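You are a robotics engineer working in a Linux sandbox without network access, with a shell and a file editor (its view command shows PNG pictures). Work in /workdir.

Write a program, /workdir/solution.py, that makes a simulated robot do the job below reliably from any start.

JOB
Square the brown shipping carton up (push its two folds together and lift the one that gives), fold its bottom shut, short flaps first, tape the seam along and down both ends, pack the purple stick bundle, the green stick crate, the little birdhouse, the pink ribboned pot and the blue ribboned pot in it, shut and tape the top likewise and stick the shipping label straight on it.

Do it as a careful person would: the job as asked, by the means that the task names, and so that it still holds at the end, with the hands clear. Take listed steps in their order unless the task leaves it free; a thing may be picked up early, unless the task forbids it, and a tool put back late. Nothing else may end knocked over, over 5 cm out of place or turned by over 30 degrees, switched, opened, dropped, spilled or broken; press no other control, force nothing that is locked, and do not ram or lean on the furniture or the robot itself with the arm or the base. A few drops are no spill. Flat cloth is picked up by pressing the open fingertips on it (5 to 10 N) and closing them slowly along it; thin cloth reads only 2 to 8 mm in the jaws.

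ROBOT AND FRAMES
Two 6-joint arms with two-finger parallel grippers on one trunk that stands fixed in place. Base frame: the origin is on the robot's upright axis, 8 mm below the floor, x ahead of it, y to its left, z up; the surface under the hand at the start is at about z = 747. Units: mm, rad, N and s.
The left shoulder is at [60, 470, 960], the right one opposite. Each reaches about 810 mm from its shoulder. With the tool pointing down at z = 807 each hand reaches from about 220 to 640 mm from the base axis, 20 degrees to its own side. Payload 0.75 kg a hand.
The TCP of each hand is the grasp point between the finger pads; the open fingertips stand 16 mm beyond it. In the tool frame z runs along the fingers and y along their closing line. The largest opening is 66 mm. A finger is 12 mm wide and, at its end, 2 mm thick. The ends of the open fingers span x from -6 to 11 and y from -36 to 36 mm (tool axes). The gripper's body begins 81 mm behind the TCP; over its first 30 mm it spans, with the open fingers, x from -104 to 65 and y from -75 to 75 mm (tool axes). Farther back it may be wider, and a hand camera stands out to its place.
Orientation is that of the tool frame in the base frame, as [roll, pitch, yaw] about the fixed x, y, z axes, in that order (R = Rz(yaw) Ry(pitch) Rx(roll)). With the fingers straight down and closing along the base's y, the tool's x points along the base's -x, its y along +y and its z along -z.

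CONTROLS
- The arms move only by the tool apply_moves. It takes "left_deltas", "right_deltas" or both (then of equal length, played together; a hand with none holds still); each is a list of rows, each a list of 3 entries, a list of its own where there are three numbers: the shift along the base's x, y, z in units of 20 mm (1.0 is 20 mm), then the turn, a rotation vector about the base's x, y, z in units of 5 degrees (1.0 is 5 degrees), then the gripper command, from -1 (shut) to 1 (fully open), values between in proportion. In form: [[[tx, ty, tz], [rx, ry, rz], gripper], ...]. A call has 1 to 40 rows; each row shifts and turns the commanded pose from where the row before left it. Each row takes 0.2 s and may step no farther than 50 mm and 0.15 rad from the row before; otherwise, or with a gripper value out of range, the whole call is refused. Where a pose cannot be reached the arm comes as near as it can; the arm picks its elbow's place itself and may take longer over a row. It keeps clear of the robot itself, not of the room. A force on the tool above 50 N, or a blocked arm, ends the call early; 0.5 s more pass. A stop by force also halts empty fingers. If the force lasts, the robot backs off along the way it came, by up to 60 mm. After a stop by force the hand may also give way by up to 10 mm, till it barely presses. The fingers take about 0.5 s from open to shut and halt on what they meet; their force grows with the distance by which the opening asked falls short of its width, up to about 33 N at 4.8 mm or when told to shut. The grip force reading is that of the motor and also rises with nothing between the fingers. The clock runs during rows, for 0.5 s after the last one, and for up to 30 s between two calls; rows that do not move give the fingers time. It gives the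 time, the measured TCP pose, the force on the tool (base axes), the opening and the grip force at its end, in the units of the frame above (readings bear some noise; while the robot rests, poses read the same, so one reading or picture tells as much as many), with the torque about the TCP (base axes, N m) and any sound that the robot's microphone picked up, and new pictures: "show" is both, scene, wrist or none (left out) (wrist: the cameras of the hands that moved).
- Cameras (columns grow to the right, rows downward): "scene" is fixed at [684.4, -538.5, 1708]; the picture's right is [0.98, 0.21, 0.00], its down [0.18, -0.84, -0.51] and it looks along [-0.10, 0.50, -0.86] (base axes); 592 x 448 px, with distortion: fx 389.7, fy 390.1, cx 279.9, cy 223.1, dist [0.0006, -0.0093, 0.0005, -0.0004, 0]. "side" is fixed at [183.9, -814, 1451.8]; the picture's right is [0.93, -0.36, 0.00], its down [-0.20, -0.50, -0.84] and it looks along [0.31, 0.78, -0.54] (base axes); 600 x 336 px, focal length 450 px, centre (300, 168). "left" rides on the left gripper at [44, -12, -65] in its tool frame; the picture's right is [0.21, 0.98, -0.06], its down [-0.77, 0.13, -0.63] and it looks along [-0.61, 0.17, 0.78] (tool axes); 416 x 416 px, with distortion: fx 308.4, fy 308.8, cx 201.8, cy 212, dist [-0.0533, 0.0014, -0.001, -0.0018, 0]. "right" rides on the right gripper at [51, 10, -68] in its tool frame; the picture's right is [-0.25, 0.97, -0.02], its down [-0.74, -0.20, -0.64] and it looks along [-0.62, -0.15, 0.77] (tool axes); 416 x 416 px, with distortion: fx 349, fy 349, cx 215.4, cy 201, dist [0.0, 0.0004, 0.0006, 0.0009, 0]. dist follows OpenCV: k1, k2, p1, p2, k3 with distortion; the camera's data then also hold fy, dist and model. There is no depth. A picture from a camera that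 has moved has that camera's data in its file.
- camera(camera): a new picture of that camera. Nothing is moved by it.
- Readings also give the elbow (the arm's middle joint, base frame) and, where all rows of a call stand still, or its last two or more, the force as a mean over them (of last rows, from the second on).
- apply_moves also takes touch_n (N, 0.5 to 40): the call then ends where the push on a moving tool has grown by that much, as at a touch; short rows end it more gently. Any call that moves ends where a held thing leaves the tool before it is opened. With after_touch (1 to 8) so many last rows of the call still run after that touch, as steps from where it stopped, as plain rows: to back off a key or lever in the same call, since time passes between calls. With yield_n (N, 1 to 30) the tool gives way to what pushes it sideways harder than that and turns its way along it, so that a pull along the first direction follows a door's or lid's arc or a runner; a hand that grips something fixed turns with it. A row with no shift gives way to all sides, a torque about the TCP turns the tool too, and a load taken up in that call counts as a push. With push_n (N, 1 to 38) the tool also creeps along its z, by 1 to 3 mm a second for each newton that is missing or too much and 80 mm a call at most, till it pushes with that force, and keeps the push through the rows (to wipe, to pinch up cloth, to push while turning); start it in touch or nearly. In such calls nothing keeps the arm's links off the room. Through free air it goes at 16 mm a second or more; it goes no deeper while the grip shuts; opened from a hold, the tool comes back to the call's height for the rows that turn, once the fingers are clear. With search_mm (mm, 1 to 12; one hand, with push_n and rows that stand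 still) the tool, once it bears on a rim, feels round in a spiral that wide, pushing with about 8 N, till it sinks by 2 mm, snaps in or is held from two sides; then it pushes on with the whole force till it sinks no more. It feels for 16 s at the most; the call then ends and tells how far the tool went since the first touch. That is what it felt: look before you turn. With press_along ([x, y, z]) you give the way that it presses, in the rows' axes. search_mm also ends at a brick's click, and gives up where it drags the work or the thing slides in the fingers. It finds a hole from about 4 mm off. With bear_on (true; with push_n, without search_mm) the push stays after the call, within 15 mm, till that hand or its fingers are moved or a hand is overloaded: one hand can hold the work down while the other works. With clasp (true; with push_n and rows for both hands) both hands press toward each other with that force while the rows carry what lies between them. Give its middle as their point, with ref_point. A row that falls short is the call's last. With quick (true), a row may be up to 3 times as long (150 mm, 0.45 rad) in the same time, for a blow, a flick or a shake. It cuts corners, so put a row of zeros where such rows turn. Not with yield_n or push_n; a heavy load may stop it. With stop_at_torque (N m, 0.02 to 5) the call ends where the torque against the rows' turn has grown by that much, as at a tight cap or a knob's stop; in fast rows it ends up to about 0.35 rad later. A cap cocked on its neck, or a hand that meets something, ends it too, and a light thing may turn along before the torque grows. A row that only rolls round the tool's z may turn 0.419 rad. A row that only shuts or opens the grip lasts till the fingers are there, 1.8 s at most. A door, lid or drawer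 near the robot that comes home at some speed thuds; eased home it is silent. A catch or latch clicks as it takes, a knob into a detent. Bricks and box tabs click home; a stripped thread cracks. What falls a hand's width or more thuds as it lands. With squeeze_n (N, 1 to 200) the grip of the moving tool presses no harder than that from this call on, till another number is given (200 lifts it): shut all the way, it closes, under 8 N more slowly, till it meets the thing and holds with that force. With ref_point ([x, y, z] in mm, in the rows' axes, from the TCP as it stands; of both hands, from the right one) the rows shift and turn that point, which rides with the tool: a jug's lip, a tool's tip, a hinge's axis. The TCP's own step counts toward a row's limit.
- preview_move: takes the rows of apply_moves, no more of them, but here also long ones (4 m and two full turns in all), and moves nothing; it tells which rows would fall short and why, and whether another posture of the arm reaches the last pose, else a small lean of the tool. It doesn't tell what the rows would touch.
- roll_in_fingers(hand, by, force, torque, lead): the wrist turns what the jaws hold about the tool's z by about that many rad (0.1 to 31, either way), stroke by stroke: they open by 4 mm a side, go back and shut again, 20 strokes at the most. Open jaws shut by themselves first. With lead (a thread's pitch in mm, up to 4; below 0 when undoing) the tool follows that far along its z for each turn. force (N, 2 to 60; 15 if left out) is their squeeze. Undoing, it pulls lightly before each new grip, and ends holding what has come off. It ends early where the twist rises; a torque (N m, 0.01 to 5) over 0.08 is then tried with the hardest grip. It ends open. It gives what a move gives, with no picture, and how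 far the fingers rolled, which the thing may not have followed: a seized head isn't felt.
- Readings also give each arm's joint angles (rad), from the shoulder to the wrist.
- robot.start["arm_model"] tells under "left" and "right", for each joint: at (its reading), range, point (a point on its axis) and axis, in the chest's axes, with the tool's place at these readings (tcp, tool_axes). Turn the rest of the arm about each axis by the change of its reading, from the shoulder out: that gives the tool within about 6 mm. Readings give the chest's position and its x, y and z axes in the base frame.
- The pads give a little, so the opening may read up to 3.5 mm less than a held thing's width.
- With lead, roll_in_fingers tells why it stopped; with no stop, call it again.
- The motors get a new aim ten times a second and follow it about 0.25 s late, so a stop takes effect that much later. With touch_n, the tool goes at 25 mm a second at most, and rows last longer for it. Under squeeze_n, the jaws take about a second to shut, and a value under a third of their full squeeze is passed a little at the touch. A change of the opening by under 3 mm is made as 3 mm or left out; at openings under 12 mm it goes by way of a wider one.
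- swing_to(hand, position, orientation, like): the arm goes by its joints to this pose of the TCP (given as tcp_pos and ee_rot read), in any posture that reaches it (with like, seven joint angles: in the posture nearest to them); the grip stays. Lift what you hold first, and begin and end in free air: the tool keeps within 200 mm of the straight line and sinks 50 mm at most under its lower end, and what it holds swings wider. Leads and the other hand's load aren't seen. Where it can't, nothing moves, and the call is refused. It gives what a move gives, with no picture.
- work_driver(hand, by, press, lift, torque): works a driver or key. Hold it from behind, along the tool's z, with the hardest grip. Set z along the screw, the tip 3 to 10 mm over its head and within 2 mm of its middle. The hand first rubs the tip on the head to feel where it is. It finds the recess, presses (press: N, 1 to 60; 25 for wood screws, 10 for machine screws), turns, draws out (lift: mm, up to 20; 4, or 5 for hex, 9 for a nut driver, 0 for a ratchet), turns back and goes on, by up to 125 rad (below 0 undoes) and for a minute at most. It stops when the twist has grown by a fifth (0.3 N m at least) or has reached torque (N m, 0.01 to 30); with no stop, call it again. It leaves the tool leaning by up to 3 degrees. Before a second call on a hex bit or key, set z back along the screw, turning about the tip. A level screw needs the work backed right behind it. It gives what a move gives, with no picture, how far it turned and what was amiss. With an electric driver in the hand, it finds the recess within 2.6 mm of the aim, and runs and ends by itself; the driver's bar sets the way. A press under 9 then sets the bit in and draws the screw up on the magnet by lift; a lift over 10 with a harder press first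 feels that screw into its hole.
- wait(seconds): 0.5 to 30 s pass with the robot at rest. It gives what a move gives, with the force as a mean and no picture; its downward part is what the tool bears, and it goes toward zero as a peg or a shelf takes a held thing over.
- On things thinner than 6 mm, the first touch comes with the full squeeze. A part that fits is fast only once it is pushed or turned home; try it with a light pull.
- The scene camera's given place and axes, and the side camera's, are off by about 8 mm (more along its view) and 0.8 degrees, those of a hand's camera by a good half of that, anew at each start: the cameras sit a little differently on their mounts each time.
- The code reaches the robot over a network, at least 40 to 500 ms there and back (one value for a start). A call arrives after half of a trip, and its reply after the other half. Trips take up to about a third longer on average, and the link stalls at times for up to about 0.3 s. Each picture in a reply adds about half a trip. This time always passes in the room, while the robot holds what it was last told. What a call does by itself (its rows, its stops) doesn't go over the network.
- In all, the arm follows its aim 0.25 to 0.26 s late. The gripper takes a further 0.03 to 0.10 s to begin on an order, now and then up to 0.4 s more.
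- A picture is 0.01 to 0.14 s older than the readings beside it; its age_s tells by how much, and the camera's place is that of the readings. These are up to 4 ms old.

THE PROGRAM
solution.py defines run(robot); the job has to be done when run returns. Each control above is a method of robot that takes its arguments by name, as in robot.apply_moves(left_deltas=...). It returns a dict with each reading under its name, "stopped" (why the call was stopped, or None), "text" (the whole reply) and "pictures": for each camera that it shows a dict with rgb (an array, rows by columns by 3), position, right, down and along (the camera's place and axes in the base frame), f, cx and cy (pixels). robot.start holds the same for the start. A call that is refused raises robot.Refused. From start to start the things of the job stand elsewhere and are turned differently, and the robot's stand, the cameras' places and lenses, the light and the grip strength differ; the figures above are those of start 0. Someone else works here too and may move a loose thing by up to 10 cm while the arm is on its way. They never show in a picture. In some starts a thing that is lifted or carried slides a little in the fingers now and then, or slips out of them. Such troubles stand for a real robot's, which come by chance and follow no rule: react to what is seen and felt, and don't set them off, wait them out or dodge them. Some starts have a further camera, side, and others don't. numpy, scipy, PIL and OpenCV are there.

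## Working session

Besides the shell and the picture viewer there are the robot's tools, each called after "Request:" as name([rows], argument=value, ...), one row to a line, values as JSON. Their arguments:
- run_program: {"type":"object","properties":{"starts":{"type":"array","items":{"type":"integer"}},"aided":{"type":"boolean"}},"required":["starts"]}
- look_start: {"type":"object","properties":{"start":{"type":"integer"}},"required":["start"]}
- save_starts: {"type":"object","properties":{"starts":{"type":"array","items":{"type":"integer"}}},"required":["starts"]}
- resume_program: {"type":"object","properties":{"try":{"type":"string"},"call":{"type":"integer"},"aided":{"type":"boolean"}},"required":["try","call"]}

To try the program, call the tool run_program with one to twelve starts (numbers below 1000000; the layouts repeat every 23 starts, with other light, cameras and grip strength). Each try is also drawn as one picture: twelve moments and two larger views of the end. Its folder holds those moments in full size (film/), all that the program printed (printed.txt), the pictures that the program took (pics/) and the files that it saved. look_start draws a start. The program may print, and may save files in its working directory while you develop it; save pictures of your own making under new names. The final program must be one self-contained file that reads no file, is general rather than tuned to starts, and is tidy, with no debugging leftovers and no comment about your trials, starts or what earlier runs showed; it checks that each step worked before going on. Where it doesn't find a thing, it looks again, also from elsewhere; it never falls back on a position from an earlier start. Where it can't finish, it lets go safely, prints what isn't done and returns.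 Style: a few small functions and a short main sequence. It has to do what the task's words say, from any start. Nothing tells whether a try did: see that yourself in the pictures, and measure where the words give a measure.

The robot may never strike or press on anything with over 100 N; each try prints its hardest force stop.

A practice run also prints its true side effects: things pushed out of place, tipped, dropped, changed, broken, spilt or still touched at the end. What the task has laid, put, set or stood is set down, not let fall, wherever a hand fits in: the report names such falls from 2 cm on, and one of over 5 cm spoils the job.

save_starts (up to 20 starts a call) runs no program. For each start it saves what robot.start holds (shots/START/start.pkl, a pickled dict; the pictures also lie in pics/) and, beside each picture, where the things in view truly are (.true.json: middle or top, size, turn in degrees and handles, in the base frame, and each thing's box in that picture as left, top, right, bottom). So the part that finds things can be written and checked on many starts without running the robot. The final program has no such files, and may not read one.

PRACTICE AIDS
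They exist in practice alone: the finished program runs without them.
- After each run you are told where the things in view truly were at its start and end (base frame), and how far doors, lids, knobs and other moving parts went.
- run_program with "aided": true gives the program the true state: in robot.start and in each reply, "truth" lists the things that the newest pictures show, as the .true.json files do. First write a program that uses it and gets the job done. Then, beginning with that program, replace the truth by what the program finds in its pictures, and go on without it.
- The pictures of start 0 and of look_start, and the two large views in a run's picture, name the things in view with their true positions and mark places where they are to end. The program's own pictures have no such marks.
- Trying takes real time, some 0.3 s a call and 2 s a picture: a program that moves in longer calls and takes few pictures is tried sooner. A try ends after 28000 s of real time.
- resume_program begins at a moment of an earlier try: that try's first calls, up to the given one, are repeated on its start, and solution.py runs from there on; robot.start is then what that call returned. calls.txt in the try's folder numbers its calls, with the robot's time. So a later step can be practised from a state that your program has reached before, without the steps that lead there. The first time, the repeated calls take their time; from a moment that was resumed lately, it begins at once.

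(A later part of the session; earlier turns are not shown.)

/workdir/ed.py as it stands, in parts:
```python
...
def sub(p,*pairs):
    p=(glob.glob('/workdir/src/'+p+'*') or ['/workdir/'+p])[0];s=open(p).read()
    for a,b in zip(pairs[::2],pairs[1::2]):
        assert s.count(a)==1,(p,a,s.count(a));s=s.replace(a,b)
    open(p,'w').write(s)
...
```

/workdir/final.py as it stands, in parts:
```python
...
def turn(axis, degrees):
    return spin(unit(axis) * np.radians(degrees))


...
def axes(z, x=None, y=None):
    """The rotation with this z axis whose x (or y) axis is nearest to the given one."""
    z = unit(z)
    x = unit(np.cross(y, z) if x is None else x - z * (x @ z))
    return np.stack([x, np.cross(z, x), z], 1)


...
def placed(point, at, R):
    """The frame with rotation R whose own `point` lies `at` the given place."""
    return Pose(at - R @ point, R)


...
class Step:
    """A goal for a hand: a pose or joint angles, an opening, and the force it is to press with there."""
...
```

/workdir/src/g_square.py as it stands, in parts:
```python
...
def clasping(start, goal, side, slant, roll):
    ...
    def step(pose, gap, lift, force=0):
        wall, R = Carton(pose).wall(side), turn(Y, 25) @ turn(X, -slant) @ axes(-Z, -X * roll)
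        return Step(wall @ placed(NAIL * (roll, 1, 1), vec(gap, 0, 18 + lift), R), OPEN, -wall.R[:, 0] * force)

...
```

```bash
cd /workdir; cat src/c_rig.py; cat dev.py; cat res.py
```

```text
# ---------------------------------------------------------------- moving

class Rig:
    """The robot with both arms, moved in true poses, and what it knows of the table."""

    def __init__(self, robot):
        self.robot, self.room, self.things, self.packed, self.heard = robot, {}, {}, {}, []
        self.table = self.flat_place = self.places = self.carton = self.bound_for = self.gun_home = None
        self.left, self.right = self.arms = Arm("left", robot.start), Arm("right", robot.start)

    def note(self, reply):
        self.heard += re.findall(r"heard:.*", reply["text"])
        for arm in self.arms:
            arm.read(reply)
            arm.sure &= f"{arm.name} hand out of reach" not in reply["text"]
        return reply

    def play(self, tracks):
        """Runs lists of (joint angles, opening, force), one entry a row; an arm without a list keeps its aim."""
        count, done = len(next(iter(tracks.values()))), 0
        tracks = {arm: tracks.get(arm, [arm.row] * count) for arm in self.arms}
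        while done < count:
            rows = {arm.name + "_deltas": [arm.rows_to(*entry) for entry in track[done:done + 40]]
                    for arm, track in tracks.items()}
            stopped = self.note(self.robot.apply_moves(**rows))["stopped"]
            if not stopped:
                done += 40
                continue
            for arm in self.arms:
                arm.restart()
            expect("left the tool" in stopped, stopped)
            for arm in self.arms:
                if arm.held and f"{arm.name} hand" in stopped:
                    self.lose(arm)
            done = min(done + int(re.search(r"\d+|$", stopped)[0] or 40) - 1, count - 1)

    def lose(self, arm):
        name = arm.held
        if name in self.things:
            now = arm.pose @ arm.hold.inv;log('lost at',ints(now.p-self.things[name].p))
            remember(self, name, level(*now.p[:2], self.things[name].p[2], now.yaw))
        arm.unload()
        raise Trouble(f"the {name} slipped from the fingers")

    def move(self, ways, speed=130, rate=32):
        """Leads each arm along its way, step by step in time with the other."""
        tracks = {arm: [arm.row] for arm in ways}
        for stage in zip(*map(steps_of, ways.values())):
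            stage = dict(zip(ways, stage))
            seconds = max(arm.seconds(tracks[arm][-1], step, speed, rate) for arm, step in stage.items())
            for arm, step in stage.items():
                tracks[arm] += arm.leg(tracks[arm][-1], step, max(1, int(np.ceil(seconds / ROW_SECONDS - 0.01))))
        self.play(self.smooth(tracks))

    @staticmethod
    def smooth(tracks):
        """Splits the rows that are too long."""
        out = {arm: [] for arm in tracks}
        for k in range(1, len(next(iter(tracks.values())))):
            parts = int(max(stride(t[k - 1][0], t[k][0]) for t in tracks.values())) + 1
            for arm, t in tracks.items():
                out[arm] += [(q, *t[k][1:]) for q in np.linspace(t[k - 1][0], t[k][0], parts + 1)[1:]]
        return out

    def go(self, arm, *way, **pace):
        self.move({arm: way}, **pace)

    def both(self, ways, **pace):
        self.move(dict(zip(self.arms, ways)), **pace)

    def settle(self, *arms, within=1.5):
        """In free air, trims the commands until the hands are at their aims."""
        for _ in range(4):
            off = [arm for arm in arms if np.linalg.norm(arm.pose.p - arm.goal.p) > within]
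            if not off:
                return
            for arm in off:
                arm.correct()
            self.play({arm: [arm.row] for arm in off})
            arms = [arm for arm in arms if arm.sure];settle_log(self,off,_)

    def swing(self, arm, aim, command):
        """Tells the robot an arm's posture and command outright, where rows only tell changes."""
        with suppress(self.robot.Refused):
            self.note(self.robot.swing_to(hand=arm.name, position=command.p.tolist(),
                                          orientation=Rotation.from_matrix(command.R).as_euler("xyz").tolist(),
                                          like=np.insert(aim * arm.signs, 2, 0).tolist()))
            arm.aim, arm.command, arm.sure = aim, command, True
        if np.abs(arm.motors - aim).max() > 0.25:
            arm.restart()
            raise Trouble(f"the {arm.name} arm does not take the posture that it needs")

    def other(self, arm):
        return self.arms[arm is self.left]

    def blocks(self, arm, without=()):
        """What is in an arm's way."""
        other = self.other(arm)
        room = {**self.room, "other arm": [Cloud(other.body(other.aim, other.grip))]}
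        return [block for name, blocks in room.items() if name not in without for block in blocks]

    @staticmethod
    def leeway(arm, way, blocks, needed=-15):
        """The least room along a way, in mm: to the blocks, and to the arm's limits at 100 mm a radian."""
        if np.linalg.norm(steps_of(way)[0].to(-Z * HAND) - arm.mount) > REACH + 15:
            return -np.inf
        least, rows = arm.trace(way)
        if 100 * least < needed:
            return 100 * least - 100
        return min(100 * least, clearance(np.vstack([arm.body(*row) for row in rows]), blocks))

    def choose(self, arm, ways, without=(), enough=15, least=-8):
        """The first of the ways with enough leeway, else the one with the most."""
        blocks, best = self.blocks(arm, without), None
        for way in ways:
            leeway = self.leeway(arm, way, blocks, least)
            if leeway > least:
                least, best = leeway, way
            if leeway >= enough:
                break
        if best is None:
            raise Trouble(f"the {arm.name} arm has no room for its work")
        return best

    def route(self, arm, goal, opening):
        """Postures that lead the arm through free air to a goal."""
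        blocks, chance = self.blocks(arm), np.random.default_rng(0)
        parts = np.linspace(0, 1, 8 + int(2 * stride(arm.aim, goal)))[:, None]
        bulges = np.hstack([np.interp(parts, (0, 0.1, 0.5, 0.9, 1), row) for row in np.eye(5)[1:4]])
        line = arm.aim + (goal - arm.aim) * np.interp(parts, (0, 0.1, 0.9, 1), (0, 0.04, 0.96, 1))
        if arm.held == "tape gun":  # the forearm rolls while the wrist is bent most, so that the gun stays on edge
            line += parts * (1 - parts) * (goal - arm.aim) * (0, 0, 0, 1, -1, 0) * np.sign(abs(arm.aim[4]) - abs(goal[4]))
        best, detour, route = -np.inf, np.zeros((3, 6)), line
        for trial in range(150):
            bends = -vec(0, 0.1, 0, 0, 0, 0) * trial + np.zeros((3, 1))
            if trial > 6:
                bends = 0.9 * detour + chance.normal(0, chance.uniform(0.03, 0.3), (3, 6)) * (1, 1, 1, 1, 0, 1)
            way = np.clip(line + bulges @ bends, np.minimum(JOINT_MIN + 0.1, line), np.maximum(JOINT_MAX - 0.1, line))
            points = np.array([arm.body(q, opening) for q in way])
            room = np.minimum(clearance(points, blocks), [100 * slack(q) + 30 for q in way])
            wanted = np.min([room[k] - 3 + 0.2 * np.abs(points - points[k]).max((1, 2)) for k in (0, -1)], 0)
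            spare = (room - np.minimum(wanted, 30)).min()
            if spare > best:
                best, detour, route = spare, bends, way
            if best >= -trial / 10:
                return route
        if best < -22:
            raise Trouble(f"the {arm.name} arm finds no free way")
        return route

    def follow(self, arm, goal, opening):
        route = self.route(arm, goal, max(opening, arm.grip))
        self.play(self.smooth({arm: [arm.row] + [(q, opening, Z * 0) for q in route]}))

    def flip_wrist(self, arm, goal):
        """Bends the wrist the other way, high over the arm's own side; rows cannot lead it through straight."""
        bent = max(arm.aim, goal, key=lambda q: q[4])
        before, after = (vec(0.3 * bent[0], -0.2, 1.95, np.copysign(1.5, bent[3]), np.copysign(0.17, q[4]), 0.9 * bent[5])
                         for q in (arm.aim, goal))
        self.follow(arm, before, arm.grip)
        if arm.motors[4] * goal[4] > 0:
            return arm.restart()
        self.swing(arm, after, forward(after)[0] + arm.mount)

    def travel(self, ways):
        """Takes the arms through free air to the first steps of their ways, in postures that suit the rest."""
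        for arm, way in ways.items():
            goal, opening = arm.trace(way)[1][0]
            if goal[4] * arm.aim[4] < 0:
                self.flip_wrist(arm, goal)
            self.follow(arm, goal, opening)
            if not arm.sure or np.abs(arm.motors - goal).max() > 0.5 or apart(arm.pose, arm.goal) > 18:
                self.swing(arm, goal, arm.command)
        self.settle(*ways)
"""practice helpers: loads src/*.py into one namespace, adds logging and truth"""
import sys,glob,pickle,builtins,time,traceback
for _f in sorted(glob.glob('/workdir/src/*.py')): exec(compile(open(_f).read(),_f,'exec'))
np.set_printoptions(precision=1,suppress=True,linewidth=200)
_log=None
def log(*a):
    global _log
    if _log is None: _log=open('log.txt','w')
    builtins.print(*a,file=_log,flush=True)
DOWN=axes(-Z,-X)
T={}
HALT=[1];KEEP=[1]
class Halt(Exception): pass
def halting(f):
    def g(robot):
        try: f(robot)
        except (Halt,Trouble) as e: log('HALT',repr(e),[l.lineno for l in traceback.extract_tb(e.__traceback__)])
    return g
class Spy:
    def __init__(s,robot): s._r=robot;s.start=robot.start;s.Refused=robot.Refused;s.n=0;s.upd(robot.start);s.last=robot.start
    def upd(s,r):
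        for x in r.get('truth') or []: T[x['name'].replace('brown shipping carton ','').replace('brown shipping ','')]=dict(x,n=s.n)
    def __getattr__(s,k):
        def f(**kw):
            try: r=getattr(s._r,k)(**kw)
            except s.Refused as e: log('REFUSED',k,e,np.degrees(kw.get('like',0)),[np.degrees(s.last[a+'_joint angles']) for a in('left','right')],s.last['text'][-600:]);raise
            s.n+=1;s.upd(r)
            if 'clock' in r: s.last=r
            if r.get('stopped'):
                log('!! STOP call',s.n,r['stopped'][:110])
                if HALT and 'force' in r['stopped']: raise Halt()
            for l in r['text'].split('\n'):
                if any(w in l.lower() for w in('sound','heard','thud','click','micro','short','reach')): log('  ~',s.n,l[:150])
            if k=='camera' and KEEP: pickle.dump(dict(pic=r['pictures'][kw['camera']],read={a:b for a,b in s.last.items() if a not in('pictures','arm_model','truth')},T=dict(T)),open(f"c{s.n:03d}_{kw['camera']}.pkl",'wb'))
            return r
        return f
def short(k): return ''.join(w[0] for w in k.split())
def state(rig,tag='',*pics):
    for p in pics: rig.robot.camera(camera=p)
    c=T.get('carton',{});n=rig.robot.n
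    log('##',n,tag,[int(x) for x in c.get('centre',[])],c.get('yaw'),c.get('tilt'),'' if c.get('n')==n else '?',' '.join(f"{short(k)}={v['now']:.0f}{'' if v['n']==n else '?'}" for k,v in sorted(T.items(),key=lambda kv:kv[0].split()[1:]+kv[0].split()) if 'now' in v))
def rep(rig,tag='',*arms):
    for a in arms or rig.arms:
        log('  ',rig.robot.n,tag,a.name,a.pose.p,'err',a.pose.p-a.goal.p,'dq',np.degrees(a.motors-a.aim),'w',a.width,'F',rig.robot.last[a.name+'_contact_force'])
CAL={(19,'left'):([.4,-.6,0,-1.8,-1,2.2],[-.7,1.2,-4.3]),(19,'right'):([.2,.4,-.7,-.8,1.1,1.],[1.9,0,-1.0]),(5,'left'):([.7,.4,-.3,-2.2,.9,3],[4.3,2.1,1.7]),(5,'right'):([.2,0,.1,-1.5,3.4,-.4],[11.7,3.3,.4]),(3,'left'):([-1.1,.1,.1,3.7,1.7,-1.2],[7.4,-3.1,.4]),(3,'right'):([1,.2,-.1,-3.1,1.1,-1.3],[4.9,2,1.9])}
def setup(robot,s=None):
    rig=Rig(Spy(robot))
    for a in rig.arms:
        if s is not None: a.offsets=np.radians(CAL[s,a.name][0]);a.base=Pose(a.mount+CAL[s,a.name][1])
        if robot.start[a.name+'_grip_force']>15: a.grip=0
    return rig
class FakeRobot:
    """kinematics only"""
    class Refused(Exception): pass
    def __init__(s,n):
        import json
        s.start=pickle.load(open(f'/workdir/shots/{n}/start.pkl','rb'));tr=[]
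        for f in sorted(glob.glob(f'/workdir/shots/{n}/pics/*.true.json')):
            d=json.load(open(f));tr+=d if isinstance(d,list) else d['things']
        s.start['truth']=tr;s.fake=True
    def __getattr__(s,k):
        return lambda **kw:dict(s.start,stopped=None,text='',truth=[])
def dry(run,n):
    import os;os.makedirs('/tmp/dry',exist_ok=True);os.chdir('/tmp/dry')
    def note(self,reply):
        self.reply=reply
        for a in self.arms: a.motors=a.aim.copy()
        return reply
    def swing(self,arm,aim,command): arm.aim,arm.command,arm.sure=aim,command,True;arm.motors=aim.copy()
    Rig.note=note;Rig.swing=swing
    try: run(FakeRobot(n))
    finally: print(open('log.txt').read())
def qs(rig,tag=''): log('   q',tag,*[np.degrees(a.aim).round() for a in rig.arms])
def thing(k): 
    t=T[k];log('   T',k,t['n'],t['centre'],t.get('yaw'),t.get('tilt'),t.get('handles',''),t.get('foot_top_z'))
PROBE=['side']
def probe(rig,tag=''):
    if isinstance(rig.robot._r,FakeRobot): return qs(rig,tag)
    if PROBE:
        state(rig,tag,*PROBE);log('      err',*[(a.pose.p-a.goal.p).round() for a in rig.arms],[a.width for a in rig.arms])
def steps(rig,ways,**k):
    for st in zip(*ways.values()): rig.move({a:[s] for a,s in zip(ways,st)},**k);probe(rig)
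FLIP=[False]
def mark(rig,tag='',**extra):
    n=rig.robot.n;log('== mark',n,tag)
    pickle.dump(dict(rig={k:v for k,v in vars(rig).items() if k not in('robot','reply')},T=dict(T),extra=extra),open(f'mark{n}.pkl','wb'))
def resume(robot,tr,n,s='*'):
    d=pickle.load(open(glob.glob(f'/workdir/runs/{tr:03d}_start{s}/mark{n}.pkl')[0],'rb'));T.update(d['T'])
    if isinstance(robot,FakeRobot): robot.start['truth']=[]
    rig=Rig.__new__(Rig);vars(rig).update(d['rig']);rig.robot=Spy(robot);rig.robot.n=n;rig.heard=[]
    if rig.table and not hasattr(rig,'places'): height=rig.table.pose.p[2];exec(re.search(r'rig.places = .*\n.*',open('/workdir/src/e_sight.py').read())[0])
    return rig,d['extra']
TN={'flat carton':'carton','tape gun':'red tape gun','label':'shipping label'}
def ints(v): return str(np.round(v).astype(int).tolist()).replace(',','')
def seen_log(rig,name,pose,fit,tag=""):
    t=T.get(TN.get(name,name));e=''
    if t and 'centre' in t:
        if name=='flat carton' and 'gauge' not in T: T['gauge']=dict(g=pose.p-t['centre']+Z*1.8)
        e='err '+ints((pose.p-t['centre']-T['gauge']['g'])[:2+(name=='label')])
    log(rig.robot.n,'saw'+tag,name,ints(pose.p),round(pose.yaw),'%.2f'%fit,e)
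def carton_log(rig,guess,box,fit,views,tag=""):
    n=rig.robot.n;log(n,"near %.2f"%fit) if tag else log(n,'box',ints(box.pose.p),'moved',ints((box.pose.p-guess.pose.p)[:2]),'%.0f'%(box.pose@guess.pose.inv).yaw,'shear %.0f'%box.shear,ints(box.upper),'%.2f'%fit,len(views))
    if 'gauge' in T and views and not tag:
        W=[t['centre']+T['gauge']['g'] for k,t in T.items() if (k=='carton' or k.endswith('wall')) and t['n']>n-12]
        log('     true',*[f"{short(k)}={v['now']:.0f}" for k,v in sorted(T.items(),key=lambda kv:kv[0].split()[1:]+['blfr'.find(kv[0][0])*'x']) if 'now' in v and abs(v['now'])>1.5 and short(k) not in('lw','rw')],'walls off',*[ints(min((box.wall(i).p-w for i in range(4)),key=np.linalg.norm)) for w in W])
    ims=[]
    for v in views:
        im=v.rgb.copy();cv2.drawContours(im,cv2.findContours(silhouette(v,box.panels()),cv2.RETR_LIST,cv2.CHAIN_APPROX_NONE)[0],-1,(0,255,0),1);ims.append(im)
    if ims: cv2.imwrite(f'box{n:04d}.jpg',np.hstack(ims)[...,::-1]);pickle.dump((views,guess,box),open(f'box{n:04d}.pkl','wb'))
def keep(rig,V,spots): pickle.dump(dict(V=V,T=T,arms=rig.arms,spots=spots),open('survey.pkl','wb'))
def fake(rig): return isinstance(rig.robot._r,FakeRobot)
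def gun_in_hand(rig):
    if fake(rig) or 'gauge' not in T: return
    rig.robot.camera(camera='right');g=T['red tape gun'];P=(rig.right.pose@GUN_GRIP.inv).inv;c,h=P(np.array([g['centre'],g['handles'][0]])+T['gauge']['g']);d=c-h
    log('      gun',g['n']==rig.robot.n,'centre',ints(c),'dip %.0f swing %.0f'%(np.degrees(np.arctan2(d[2],d[0])),np.degrees(np.arctan2(d[1],d[0]))-10.4))
def stowed_log(rig,arm,name):
    if fake(rig) or 'gauge' not in T: return
    rig.robot.camera(camera=arm.name);t=T[name];log('   stowed',t['n']==rig.robot.n,ints(t['centre']+T['gauge']['g']-rig.things[name].p),'tilt',t.get('tilt'))
def job(rig,first=0,last=99):
    for k,(what,step) in list(enumerate(JOB))[first:last]:
        t=time.time();persist(rig,step,rig.arms);mark(rig,f'{k} {what} %.0fs clock %.0f'%(time.time()-t,rig.robot.last['clock']))
def blind():
    """dry runs: kinematics only, things are where they are thought to be"""
    g=globals()
    def note(self,reply):
        self.reply=reply
        for a in self.arms: a.motors=a.aim.copy();a.width=a.grip or 21
        self.heard=['rip']
        return reply
    def swing(self,arm,aim,command): arm.aim,arm.command,arm.sure=aim,command,True;arm.motors=aim.copy()
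    Rig.note=note;Rig.swing=swing;g['snap']=lambda rig,arm:None;g['probe']=lambda *a:0;g['see']=lambda rig,name,views=():rig.things[name]
    g['fit_carton']=lambda v,b,l:(b,1);g['glance']=lambda v,n,l:(l,1);g['fit_thing']=lambda v,n,s:(s[0],1,1);g['locate']=lambda v,n,s,r:(s,1);g['seen_log']=lambda *a:0;g['carton_log']=lambda rig,a,b,f,v,t=0:t or len(v) in(2,4) or log('   views',len(v));g['likeness']=lambda *a:1;g['strays']=lambda *a:[];g['sight_gun']=lambda rig:setattr(rig.right,'contact',GUN_GRIP.inv(ROLLER));g['tape_tints']=lambda *a:np.ones(3)
    for k in THINGS: THINGS[k]=THINGS[k]._replace(widths=(-1,99))
def trouble_log(rig):
    e=sys.exc_info()[1];TROUBLES.append(e)
    log('TROUBLE',e,[l.name+str(l.lineno) for l in traceback.extract_tb(e.__traceback__)][1:]);rig.robot.camera(camera='scene');mark(rig,'trouble')
    if len(TROUBLES)>MOST[0]: raise Halt()
TROUBLES=[];MOST=[5]
View.opening=66
def stepwise():
    """braced moves step by step with forces logged"""
    g=globals();old=g['braced']
    def braced(rig,arm,way,*a,**pace):
        for step in steps_of(way):
            old(rig,arm,step,*a,**pace);probe(rig);log('      err F',*[ints(rig.robot.last[a.name+'_contact_force']) for a in rig.arms])
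    g['braced']=braced
def dump(rig,x): pickle.dump(x,open(f'dump{rig.robot.n}.pkl','wb'))

def centred_log(rig,arm,name):
    if fake(rig): return
    e=(arm.pose.p-arm.goal.p)@arm.pose.R
    if name not in GOODS: return log('   lag',e)
    pose,fit,_=fit_thing([View(arm.camera, rig.robot.camera(camera=arm.name)["pictures"][arm.name])],name,[rig.things[name]]);log('   lag',e,'centred %.1f'%arm.pose.inv(pose.p)[1])
SETTLE=[]
def settle_log(rig,off,k):
    if k==0: SETTLE.clear()
    a=off[0];SETTLE.append(ints(np.degrees(a.motors-a.aim)[:5]*10))
    if k==3 and np.linalg.norm(a.pose.p-a.goal.p)>3: log('   unsettled',rig.robot.n,a.name,ints(a.pose.p-a.goal.p),*SETTLE)
def tape_watch():
    """logs the true carton and roller after each braced step with the gun"""
    g=globals();old=g['braced']
    def braced(rig,arm,way,*a,**pace):
        if arm.held!='tape gun': return old(rig,arm,way,*a,**pace)
        for step in steps_of(way):
            old(rig,arm,step,*a,**pace);rig.robot.camera(camera='scene');B=rig.carton.pose.inv;G=T['gauge']['g'];c=T['carton'];u=T['red tape gun']
            P=(rig.right.pose@GUN_GRIP.inv).inv;cc,h=P(np.array([u['centre'],u['handles'][0]])+G);d=cc-h
            log('     w',rig.robot.n,'roller',ints(B(arm.pose(arm.contact))-Z*LID),'gun',ints(cc),'dip %.0f sw %.0f'%(np.degrees(np.arctan2(d[2],d[0])),np.degrees(np.arctan2(d[1],d[0]))-10.4),
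                'W',arm.width,rig.robot.last['right_grip_force'],'true',ints(B((P.inv)(cc+turn(Z,np.degrees(np.arctan2(d[1],d[0]))-10.4)@turn(Y,-np.degrees(np.arctan2(d[2],d[0])))@ROLLER))-Z*LID))
    g['braced']=braced

def gun_views():
    g=globals();old=g['braced'];oh=g['hoist'];D=[]
    def shot(rig):
        v=snap(rig,rig.right);G=T['gauge']['g'];u=T['red tape gun'];cc,h=(rig.right.pose@GUN_GRIP.inv).inv(np.array([u['centre'],u['handles'][0]])+G);d=cc-h
        D.append((v,cc,np.degrees(np.arctan2(d[2],d[0])),np.degrees(np.arctan2(d[1],d[0]))-10.4,rig.right.width));pickle.dump(D,open('gunviews.pkl','wb'))
    def braced(rig,arm,way,*a,**pace):
        old(rig,arm,way,*a,**pace)
        if arm.held=='tape gun': shot(rig)
    def hoist(rig,arm):
        shot(rig);oh(rig,arm);shot(rig)
    g['braced']=braced;g['hoist']=hoist
def box_watch():
    """true carton after each step of go/braced"""
    g=globals();old=Rig.move
    def move(rig,ways,*a,**k):
        for st in zip(*map(steps_of,ways.values())):
            old(rig,dict(zip(ways,st)),*a,**k);rig.robot.camera(camera='scene');c=T['carton'];yaw=c['yaw']+90
            p=np.array(c['centre'])+T['gauge']['g'];P=rig.carton.pose;yaw=(yaw-P.yaw+90)%180-90
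            q=P.inv(p);q=q-np.sign(q[0])*turn(Z,yaw)@X*HALF_WIDTH;n=rig.robot.n
            log('  b',n,ints(q[:2]),'%.0f'%yaw,' '.join(f"{short(k)}={v['now']:.0f}" for k,v in sorted(T.items()) if 'now' in v and 'flap' in k and v['n']==n and ('top' in k)==bool(rig.packed)),'|',*[ints((a.pose.p-a.goal.p)@P.R) for a in rig.arms],rig.left.width)
    Rig.move=move
def true_gun(rig):
    u=T['red tape gun'];G=rig.right.pose@GUN_GRIP.inv;cc,h=G.inv(np.array([u['centre'],u['handles'][0]])+T['gauge']['g']);d=cc-h
    return G@Pose(cc,turn(Z,np.degrees(np.arctan2(d[1],d[0]))-10.4)@turn(Y,-np.degrees(np.arctan2(d[2],d[0]))))
LEFTS=[]
def left_shot(rig,v=None):
    if fake(rig) or 'gauge' not in T: return
    v=v or snap(rig,rig.left);rig.robot.camera(camera='right');LEFTS.append((v,rig.carton,rig.right.pose@GUN_GRIP.inv,true_gun(rig)));pickle.dump(LEFTS,open('lefts.pkl','wb'))
    log('   true roller',ints(rig.carton.pose.inv(true_gun(rig)(ROLLER))-Z*LID))
def force_watch(when=lambda rig:True):
    old=Rig.play
    def play(self,tracks):
        try: old(self,tracks)
        finally:
            if when(self): l=self.robot.last;log('   P',self.robot.n,*[f"{ints(np.degrees(a.motors))} e{ints(a.pose.p-a.goal.p)} F{ints(l[a.name+'_contact_force'])} w{a.width:.0f} |" for a in self.arms],'gap %.0f'%(Cloud(self.left.body(self.left.motors,self.left.width)).distance(self.right.body(self.right.motors,self.right.width)).min()+20))
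    Rig.play=play
"""res.py TRY START MARK 'code' : writes a solution.py that resumes"""
import sys
t,s,n,code=sys.argv[1:5]
open('/workdir/solution.py','w').write(f'''import sys; sys.path.insert(0,'/workdir')
from dev import *
import dev
KEEP.clear();PROBE[:]=[]
@halting
def run(robot):
    rig=resume(robot,{t},{n},{s})[0]
'''+''.join('    '+l+'\n' for l in code.split('\n')))
```

```bash
cd /workdir; python3 - <<'E'
from ed import *
sub('g_','turn(Y, 25) @ turn(X, -slant) @ axes(-Z, -X * roll)\n        return Step(wall @ placed(NAIL','turn(X, -slant) @ turn(Y, 25) @ axes(-Z, -X * roll)\n        return Step(wall @ placed(NAIL')
E
grep -n "turn(Y, 25)" src/*.py; cat tmp/q8.py; python3 tmp/q8.py | tail -20; python3 res.py 159 130 472 "job(rig,5,6)"; cat src/h_fold.py
```

```text
src/g_square.py:143:        wall, R = Carton(pose).wall(side), turn(X, -slant) @ turn(Y, 25) @ axes(-Z, -X * roll)
from lib import *
round=lambda v:int(max(v,-999))
for tr,s,n,goal in ((159,130,472,None),(159,130,493,None),(159,117,431,None),(159,126,426,None),(159,135,452,None),(159,117,1093,110),(159,135,1037,110)):
  rig=load(tr,s,n);b=rig.carton.pose;g=b+Y*goal if goal else toppling_place(rig)
  print(s,n,*[[round(rig.leeway(arm,clasping(b,g,side,*st),rig.blocks(arm,('carton','other arm')))) for st in product((15,30,42),ROLLS)] for sides in ((LEFT,RIGHT),(BACK,FRONT)) for arm,side in zip(rig.arms,sides)])
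130 472 [29, 29, 29, 29, 29, 29] [-999, -999, -999, -999, -999, -999] [24, 24, 29, 29, 29, 27] [-7, 29, 27, 29, 27, 29]
130 493 [29, 29, 29, 29, 29, 29] [-999, -999, -999, -999, -999, -999] [29, 29, 29, 29, 29, 27] [-7, 29, 27, 29, 27, 29]
117 431 [29, 29, 29, 29, 29, 29] [-999, -999, -999, -999, -999, -999] [29, 29, 29, 29, 29, 27] [-2, 29, 27, 29, 27, 29]
126 426 [29, 29, 29, 29, 29, 29] [-999, -999, -999, -999, -999, -999] [29, 29, 29, 29, 29, 27] [-9, 29, 27, 29, 27, 29]
135 452 [29, 29, 29, 29, 29, 29] [-999, -999, -999, -999, -999, -999] [29, 29, 29, 29, 29, 27] [0, 29, 27, 29, 27, 29]
117 1093 [17, 17, 2, 1, -12, -14] [-999, -999, -999, -999, -999, -999] [29, 29, 29, 29, 28, 27] [2, 2, -1, -1, -3, -3]
135 1037 [16, 16, 5, 5, -9, -10] [-999, -999, -999, -999, -999, -999] [21, 21, 21, 21, 21, 21] [-8, -8, -14, -14, -18, -18]


# ---------------------------------------------------------------- folding the flaps

SLANTS, SPREAD = (0, 15, -15, 30, -30), -38


def on_flap(box, side, roll, angle, opening, lean=0, force=0, slant=0, along=0, reach=66):
    """A step with the outer fingertip on a flap; the hand leans outward, and is slanted along the hinge."""
    flap = box.flap(side, angle)
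    R = box.wall(side).R @ turn(Y, lean) @ turn(X, -slant) @ axes(-Z, y=X * roll)
    finger = pad(roll, max(opening, CARD)) + X * roll * np.clip(slant / 6, -6, 6)
    return Step(placed(finger, flap((CARD / 2, along, reach)), R), opening, -flap.R[:, 0] * force)


def shifted(step, shift, opening=None):
    return Step(step.to + shift, step.grip if opening is None else opening)


def astride(box, side, step, opening):
    """The steps that set open jaws over a flap's edge and bring it to a step made for an upright flap."""
    away = box.flap(side, box.upper[side])(Z * 80) - box.flap(side, 0)(Z * 80)
    return [shifted(step, shift, opening) for shift in (away + Z * 45, away * (1, 1, 1.6), away * (0.5, 0.5, 1.3), 0)]


def spreading(box, side, slant, roll):
    """The way of a hand that bends a flap outward from within."""
    def push(angle, force):
        flap = box.flap(side, angle)
        R = box.wall(side).R @ turn(X, -slant) @ axes(-Z, y=X * roll)
        return Step(placed(pad(roll, CARD), flap((-CARD / 2, 0, 66)), R), 0, flap.R[:, 0] * force)

    first, last = push(box.upper[side] + 16, 0), push(-25, 0)
    return [[shifted(first, Z * 60), first, push(0, 1), push(-20, 2), push(-40, 3), push(-60, 3), push(-80, 4)],
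            [push(-55, 1), last, shifted(last, Z * 70)]]


def gathering(box, side, slant, roll):
    """The way of a hand that stands a spread flap up again, leaning out just enough for its neighbours."""
    upright = on_flap(box, side, roll, 0, 0, slant=slant)
    return [[astride(box, side, upright, 45), on_flap(box, side, roll, 8, 45, 0, 3, slant)],
            [shifted(upright, 0, 45), shifted(upright, Z * 50, 45)]]


def tucking(found, box, side, slant, roll):
    """The way of a hand that pinches a short flap, squares the tube at its place, folds the flap in and leaves."""
    rows = [(0, 0, 0, 0), (12, 0, 0, 0), *[(13, 12, 0, 0)] * 5, (18, 30, 0, 2), (28, 34, 3, 3), (45, 34, 10, 4),
            (65, 26, 20, 5), (85, 16, 27, 5), (103, 16, 25, 6), (95, 16, 25, 5), (70, 16, 20, 0)]
    *tuck, ease = [on_flap(box, side, roll, *row, np.interp(row[0], (25, 85), (slant, 0))) for row in rows]
    return [[astride(found, side, on_flap(found, side, roll, 0, 0, slant=slant), 45), SHUTTING], tuck,
            [ease, shifted(on_flap(box, side, roll, 50, 16, 20, 0, slant), Z * 62)]]


def closing_back(box, slant):
    """The way of a hand that holds the left flap down with one finger while its jaws bend the back flap over it,
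    and then shuts that flap until its open jaws stand across the seam, a fingertip on each long flap."""
    def fork(angle, opening, reach, force=0):
        grip = placed(TIP, vec(0, 86, reach), turn(X, -slant) @ axes(-Z, y=X))
        return Step(box.flap(BACK, angle) @ grip, opening, -Z * force)

    def push(angle, reach, lean=0, force=0, opening=OPEN):
        return on_flap(box, BACK, 1, angle, opening, lean, force, GRIPPING_SLANT if angle == 90 else slant, 62, reach)

    shut = [push(8, 62), [push(angle, 66 - angle / 8, 6, 3 + angle / 12) for angle in (25, 45, 60, 75, 88)], push(90, 54, 0, 24)]
    if is_tucked(box):
        return [shifted(shut[0], Z * 50), shut]
    return [[fork(0, 56, 108), fork(0, 56, 50), fork(0, 56, 5, 5), fork(0, 14, 5, 5),
             fork(22, 11, 6, 5), fork(38, 11, 14, 5), fork(54, 6, 15, 5), fork(54, 6, 15, 18)],
            [push(15, 12, -20, 0, 20), push(5, 14), shut]]


def is_tucked(box):
    """Tells whether the short flaps lie under a long one that has been shut and has sprung back."""
    return min(*box.upper[SHORT], box.upper[LONG].max()) > 35


def closing_front(box, roll):
    """The way of a hand that pushes the front flap shut, opposite the other hand, bears on it and leaves."""
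    def push(angle, force):
        return on_flap(box, FRONT, roll, angle, 0, 35, force, 25, -22, 62)

    shut = [push(angle, np.interp(angle, (-5, 15, 90), (0, 4.5, 10))) for angle in np.linspace(box.upper[FRONT] - 17, 90, 8)]
    return [[shifted(shut[0], box.pose.R @ (-25, 0, 50)), *shut, push(90, 18)], [push(90, 0), shifted(push(90, 0), Z * 80)]]


def approach_sides(rig, sides, make, slants=SLANTS):
    """Brings each hand to the start of a way for its side of the carton; returns the legs of both ways in pairs."""
    ways = {arm: rig.choose(arm, (make(side, *style) for style in product(slants, ROLLS)), ("carton", "other arm"))
            for arm, side in zip(rig.arms, sides)}
    reach_carton(rig, ways)
    return zip(*ways.values())


def bend_flaps(rig, sides, make, slants, angle):
    """Works two opposite flaps, after which they should rest at about this angle."""
    box = rig.carton
    rig.bound_for = box.but(upper=np.where(np.isin(range(4), sides), angle, box.upper))
    for leg in approach_sides(rig, sides, partial(make, box), slants):
        rig.both(leg, speed=70)
    park(rig, *rig.arms)
    see_carton(rig, rig.bound_for, rig.arms)


def spread_flaps(rig, sides, limit=SPREAD + 15):
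    """Bends two flaps outward, out of the hands' way, unless they lean out beyond a limit."""
    if rig.carton.upper[sides].max() > limit:
        bend_flaps(rig, sides, spreading, (38, 45) if sides == LONG else SLANTS, SPREAD)


def gather_flaps(rig, sides):
    if rig.carton.upper[sides].min() < -22:
        bend_flaps(rig, sides, gathering, (35, 45) if sides == LONG else SLANTS, -10)


def tuck_in(rig):
    """Folds the short flaps in with the carton at its place; returns the way by which the right hand can leave its flap."""
    spread_flaps(rig, LONG, 8)
    gather_flaps(rig, LONG)
    box = rig.carton.but(pose=place_for(rig, rig.carton), shear=0)
    rig.bound_for = box.but(upper=(47, 55, 47, 55))
    pinch, tuck, (leave_left, leave_right) = approach_sides(rig, SHORT, partial(tucking, rig.carton, box))
    rig.both(pinch, speed=60);log('   pinch',rig.left.width,rig.right.width)
    expect(min(arm.width for arm in rig.arms) > 1, "the fingers missed a short flap")
    rig.both(tuck, speed=60);probe(rig,'tucked')
    rig.go(rig.left, leave_left)
    see_carton(rig, box.but(upper=box.upper * (1, 0, 1, 0) + (0, 55, 0, 95)), [rig.left], (0, 1, 1, 1, 0))
    if rig.carton.upper[LEFT] < 25 or apart(rig.carton.pose, box.pose) > 32:
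        rig.carton = rig.carton.but(upper=np.minimum(rig.carton.upper, 20))
        raise Trouble("the short flaps are not folded in")
    return carried_along(leave_right, Pose(box.pose.R @ -X * 14))


def fold_shut(rig):
    """Folds the upper flaps shut, the short ones first; the left hand stays on the seam."""
    left, right = rig.arms
    leave_flap = () if is_tucked(rig.carton) else tuck_in(rig)
    box = rig.carton
    fork, shut_back = back = rig.choose(left, (closing_back(box, slant) for slant in (58, 64, 52, 68, 48)),
                                        ("carton", "other arm"), 22)
    rig.travel({left: back})
    rig.go(left, fork, speed=60);probe(rig,'fork')
    rig.go(right, leave_flap)
    shut_front, leave = front = rig.choose(right, (closing_front(box, roll) for roll in ROLLS), ("carton",))
    rig.travel({right: front})
    braced(rig, right, shut_front, speed=60);probe(rig,'front')
    expect(apart(right.pose, right.goal) < 25, "the front flap jams")
    braced(rig, left, shut_back, speed=60)
    rig.go(right, leave);probe(rig,'shut')
    see_shut(rig, [right])


def see_shut(rig, arms):
    views = see_carton(rig, rig.carton.but(upper=SHUT), arms, (0, 1, 0, 1, 0))
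    expect(rig.carton.upper.min() > 75, "the long flaps are not shut")
    return views
```

Request:
resume_program(try="159_start130", call=472, aided=true)

```text
start 130: the program ran to its end; ended at 1466 s after 205 calls; force stops 0; side effects: none; picture: runs/163_start130/film.png
truly, at the start (base frame, mm): brown shipping carton middle [430.0, 166.0, 739.0], turned -83.0 degrees; purple stick bundle middle [391.0, 466.0, 749.0], turned -142.0 degrees; brown shipping carton inside top [385.0, 161.0, 825.0], turned -83.0 degrees; green stick crate middle [623.0, 100.0, 753.0], turned -50.0 degrees; little birdhouse middle [326.0, 334.0, 768.0], turned 167.0 degrees; pink ribboned pot middle [628.0, 271.0, 767.0], turned -175.0 degrees; blue ribboned pot middle [523.0, 345.0, 767.0], turned 66.0 degrees; shipping label middle [676.0, -223.0, 812.0], turned -83.0 degrees; ribbon post middle [510.0, -630.0, 791.0], turned -83.0 degrees; orange satin reel middle [517.0, -542.0, 745.0], turned -124.0 degrees; teal satin reel middle [446.0, -472.0, 745.0], turned -117.0 degrees; stick tray middle [701.0, -516.0, 749.0], turned -81.0 degrees; brown shipping carton left wall middle [426.0, 201.0, 746.0], turned to 2.0 degrees (shut 90.0, open 0.0); brown shipping carton left top flap middle [515.0, 212.0, 746.0], turned to 0.0 degrees (shut 90.0, open 0.0); brown shipping carton left bottom flap middle [336.0, 191.0, 746.0], turned to 0.0 degrees (shut 90.0, open 0.0); brown shipping carton front top flap middle [523.0, 177.0, 739.0], turned to 0.0 degrees (shut 90.0, open 0.0)
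truly, at the end (base frame, mm): brown shipping carton middle [420.0, 26.0, 789.0], turned -48.0 degrees; purple stick bundle middle [391.0, 466.0, 749.0], turned -142.0 degrees; brown shipping carton inside top [355.0, -32.0, 745.0], turned -48.0 degrees; green stick crate middle [623.0, 100.0, 753.0], turned -50.0 degrees; little birdhouse middle [326.0, 334.0, 768.0], turned 167.0 degrees; pink ribboned pot middle [628.0, 271.0, 767.0], turned -175.0 degrees; blue ribboned pot middle [523.0, 345.0, 767.0], turned 66.0 degrees; shipping label middle [676.0, -223.0, 812.0], turned -83.0 degrees; brown shipping carton left top flap middle [276.0, 57.0, 879.0], turned to -0.0 degrees (shut 90.0, open 0.0); brown shipping carton back top flap middle [294.0, -92.0, 883.0], turned to 1.1 degrees (shut 90.0, open 0.0); brown shipping carton front top flap middle [421.0, 27.0, 883.0], turned to -1.4 degrees (shut 90.0, open 0.0); brown shipping carton right top flap middle [434.0, -120.0, 879.0], turned to 8.2 degrees (shut 90.0, open 0.0); brown shipping carton left wall middle [276.0, 57.0, 789.0], turned to 88.5 degrees (shut 90.0, open 0.0); brown shipping carton back wall middle [293.0, -93.0, 789.0], turned to 91.5 degrees (shut 90.0, open 0.0); brown shipping carton right wall middle [438.0, -124.0, 789.0], turned to 88.5 degrees (shut 90.0, open 0.0); brown shipping carton left bottom flap middle [305.0, 26.0, 742.0], turned to 89.8 degrees (shut 90.0, open 0.0)
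truly, parts that move: brown shipping carton left wall turns from 90 (shut) to 0 (open) degrees: 2 at the start, 2 to 88.6 on the way, 88.5 at the end; brown shipping carton left top flap turns from 90 (shut) to 0 (open) degrees: 0 at the start, 0 to 0 on the way, -0 at the end; brown shipping carton left bottom flap turns from 90 (shut) to 0 (open) degrees: 0 at the start, 0 to 90 on the way, 89.8 at the end; brown shipping carton front top flap turns from 90 (shut) to 0 (open) degrees: 0 at the start, -5.1 to 1.8 on the way, -1.4 at the end; brown shipping carton front bottom flap turns from 90 (shut) to 0 (open) degrees: 90.2 at the start, 90 to 90.2 on the way, 90 at the end; brown shipping carton right bottom flap turns from 90 (shut) to 0 (open) degrees: 90 at the start, 89.8 to 90 on the way, 89.8 at the end; brown shipping carton back bottom flap turns from 90 (shut) to 0 (open) degrees: 90.3 at the start, 90.1 to 90.3 on the way, 90.1 at the end; brown shipping carton back wall turns from 90 (shut) to 0 (open) degrees: 91.4 at the start, 91.4 to 91.5 on the way, 91.5 at the end
```

```bash
cd /workdir; cut -c1-170 runs/163_start130/log.txt | head -50; grep -n "gun" runs/159_start130/log.txt | head -5; grep -n "mark" runs/159_start130/log.txt
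```

```text
slide [-2 102 0]
482 near 0.98
509 box [434 12 877] moved [49 -56] 1 shear 0 [90 90 86 88] 0.98 4
     true bbf=90 lbf=90 fbf=90 rbf=90 lsr=7 bw=91 walls off [2 -1 0] [2 0 0] [0 1 0] [0 -1 0]
TROUBLE the right arm has no room for its work ['turn_over202', 'lay_down189', 'choose124']
== mark 510 trouble
536 box [433 11 877] moved [0 -1] 0 shear 0 [90 90 86 90] 0.98 4
     true bbf=90 lbf=90 fbf=90 rbf=90 lsr=7 bw=91 walls off [2 -3 0] [1 -2 0] [-1 0 0] [0 -2 0]
slide [-48 57 0]
546 near 0.98
572 box [435 15 877] moved [50 -53] -0 shear 0 [90 90 86 90] 0.98 4
     true bbf=90 lbf=90 fbf=90 rbf=90 lsr=7 ftf=2 bw=92 walls off [2 -1 0] [1 -1 0] [0 0 0] [1 -1 0]
TROUBLE the right arm has no room for its work ['turn_over202', 'lay_down189', 'choose124']
== mark 573 trouble
593 box [435 16 877] moved [0 0] -0 shear 0 [90 90 85 90] 0.98 4
     true bbf=90 lbf=90 fbf=90 rbf=90 lsr=7 ftf=2 bw=92 walls off [2 -1 0] [1 0 0] [0 1 0] [0 -1 0]
slide [-50 53 0]
602 near 0.98
628 box [445 25 877] moved [60 -44] 1 shear 0 [90 90 86 85] 0.98 4
     true bbf=90 lbf=90 fbf=90 rbf=90 lsr=7 btf=2 bw=92 walls off [3 -2 0] [2 -1 0] [0 0 0] [1 -2 0]
638 near 0.97
651 topple 2.3
658 near 0.97
659 flap 3.8
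677 box [359 -34 793] moved [-19 14] -2 shear 0 [-2 1 1 10] 0.98 4
     true bbf=90 lbf=90 fbf=90 rbf=90 lsr=7 rtf=8 bw=92 walls off [1 -2 0] [0 0 0] [0 1 0] [0 0 0]
== mark 677 5 turning it over 323s clock 1466
3:154 saw tape gun [452 -237 770] 2 0.97 err [1 1]
12:aside tape gun right [452 -237] to [479 -282] -10
13:159 saw tape gun [452 -236 770] 2 0.93 err [1 2]
15:163 grip tape gun right 21.8
16:171 saw tape gun [478 -282 770] -9 0.91 err [0 3]
10:== mark 154 0 finding the things 319s clock 328
17:== mark 174 1 making room 41s clock 386
38:== mark 303 2 squaring the carton 186s clock 638
43:== mark 329 3 standing it up 48s clock 696
82:== mark 472 4 shutting and taping its bottom 317s clock 993
88:== mark 493 trouble
96:== mark 545 trouble
104:== mark 590 trouble
112:== mark 638 trouble
```

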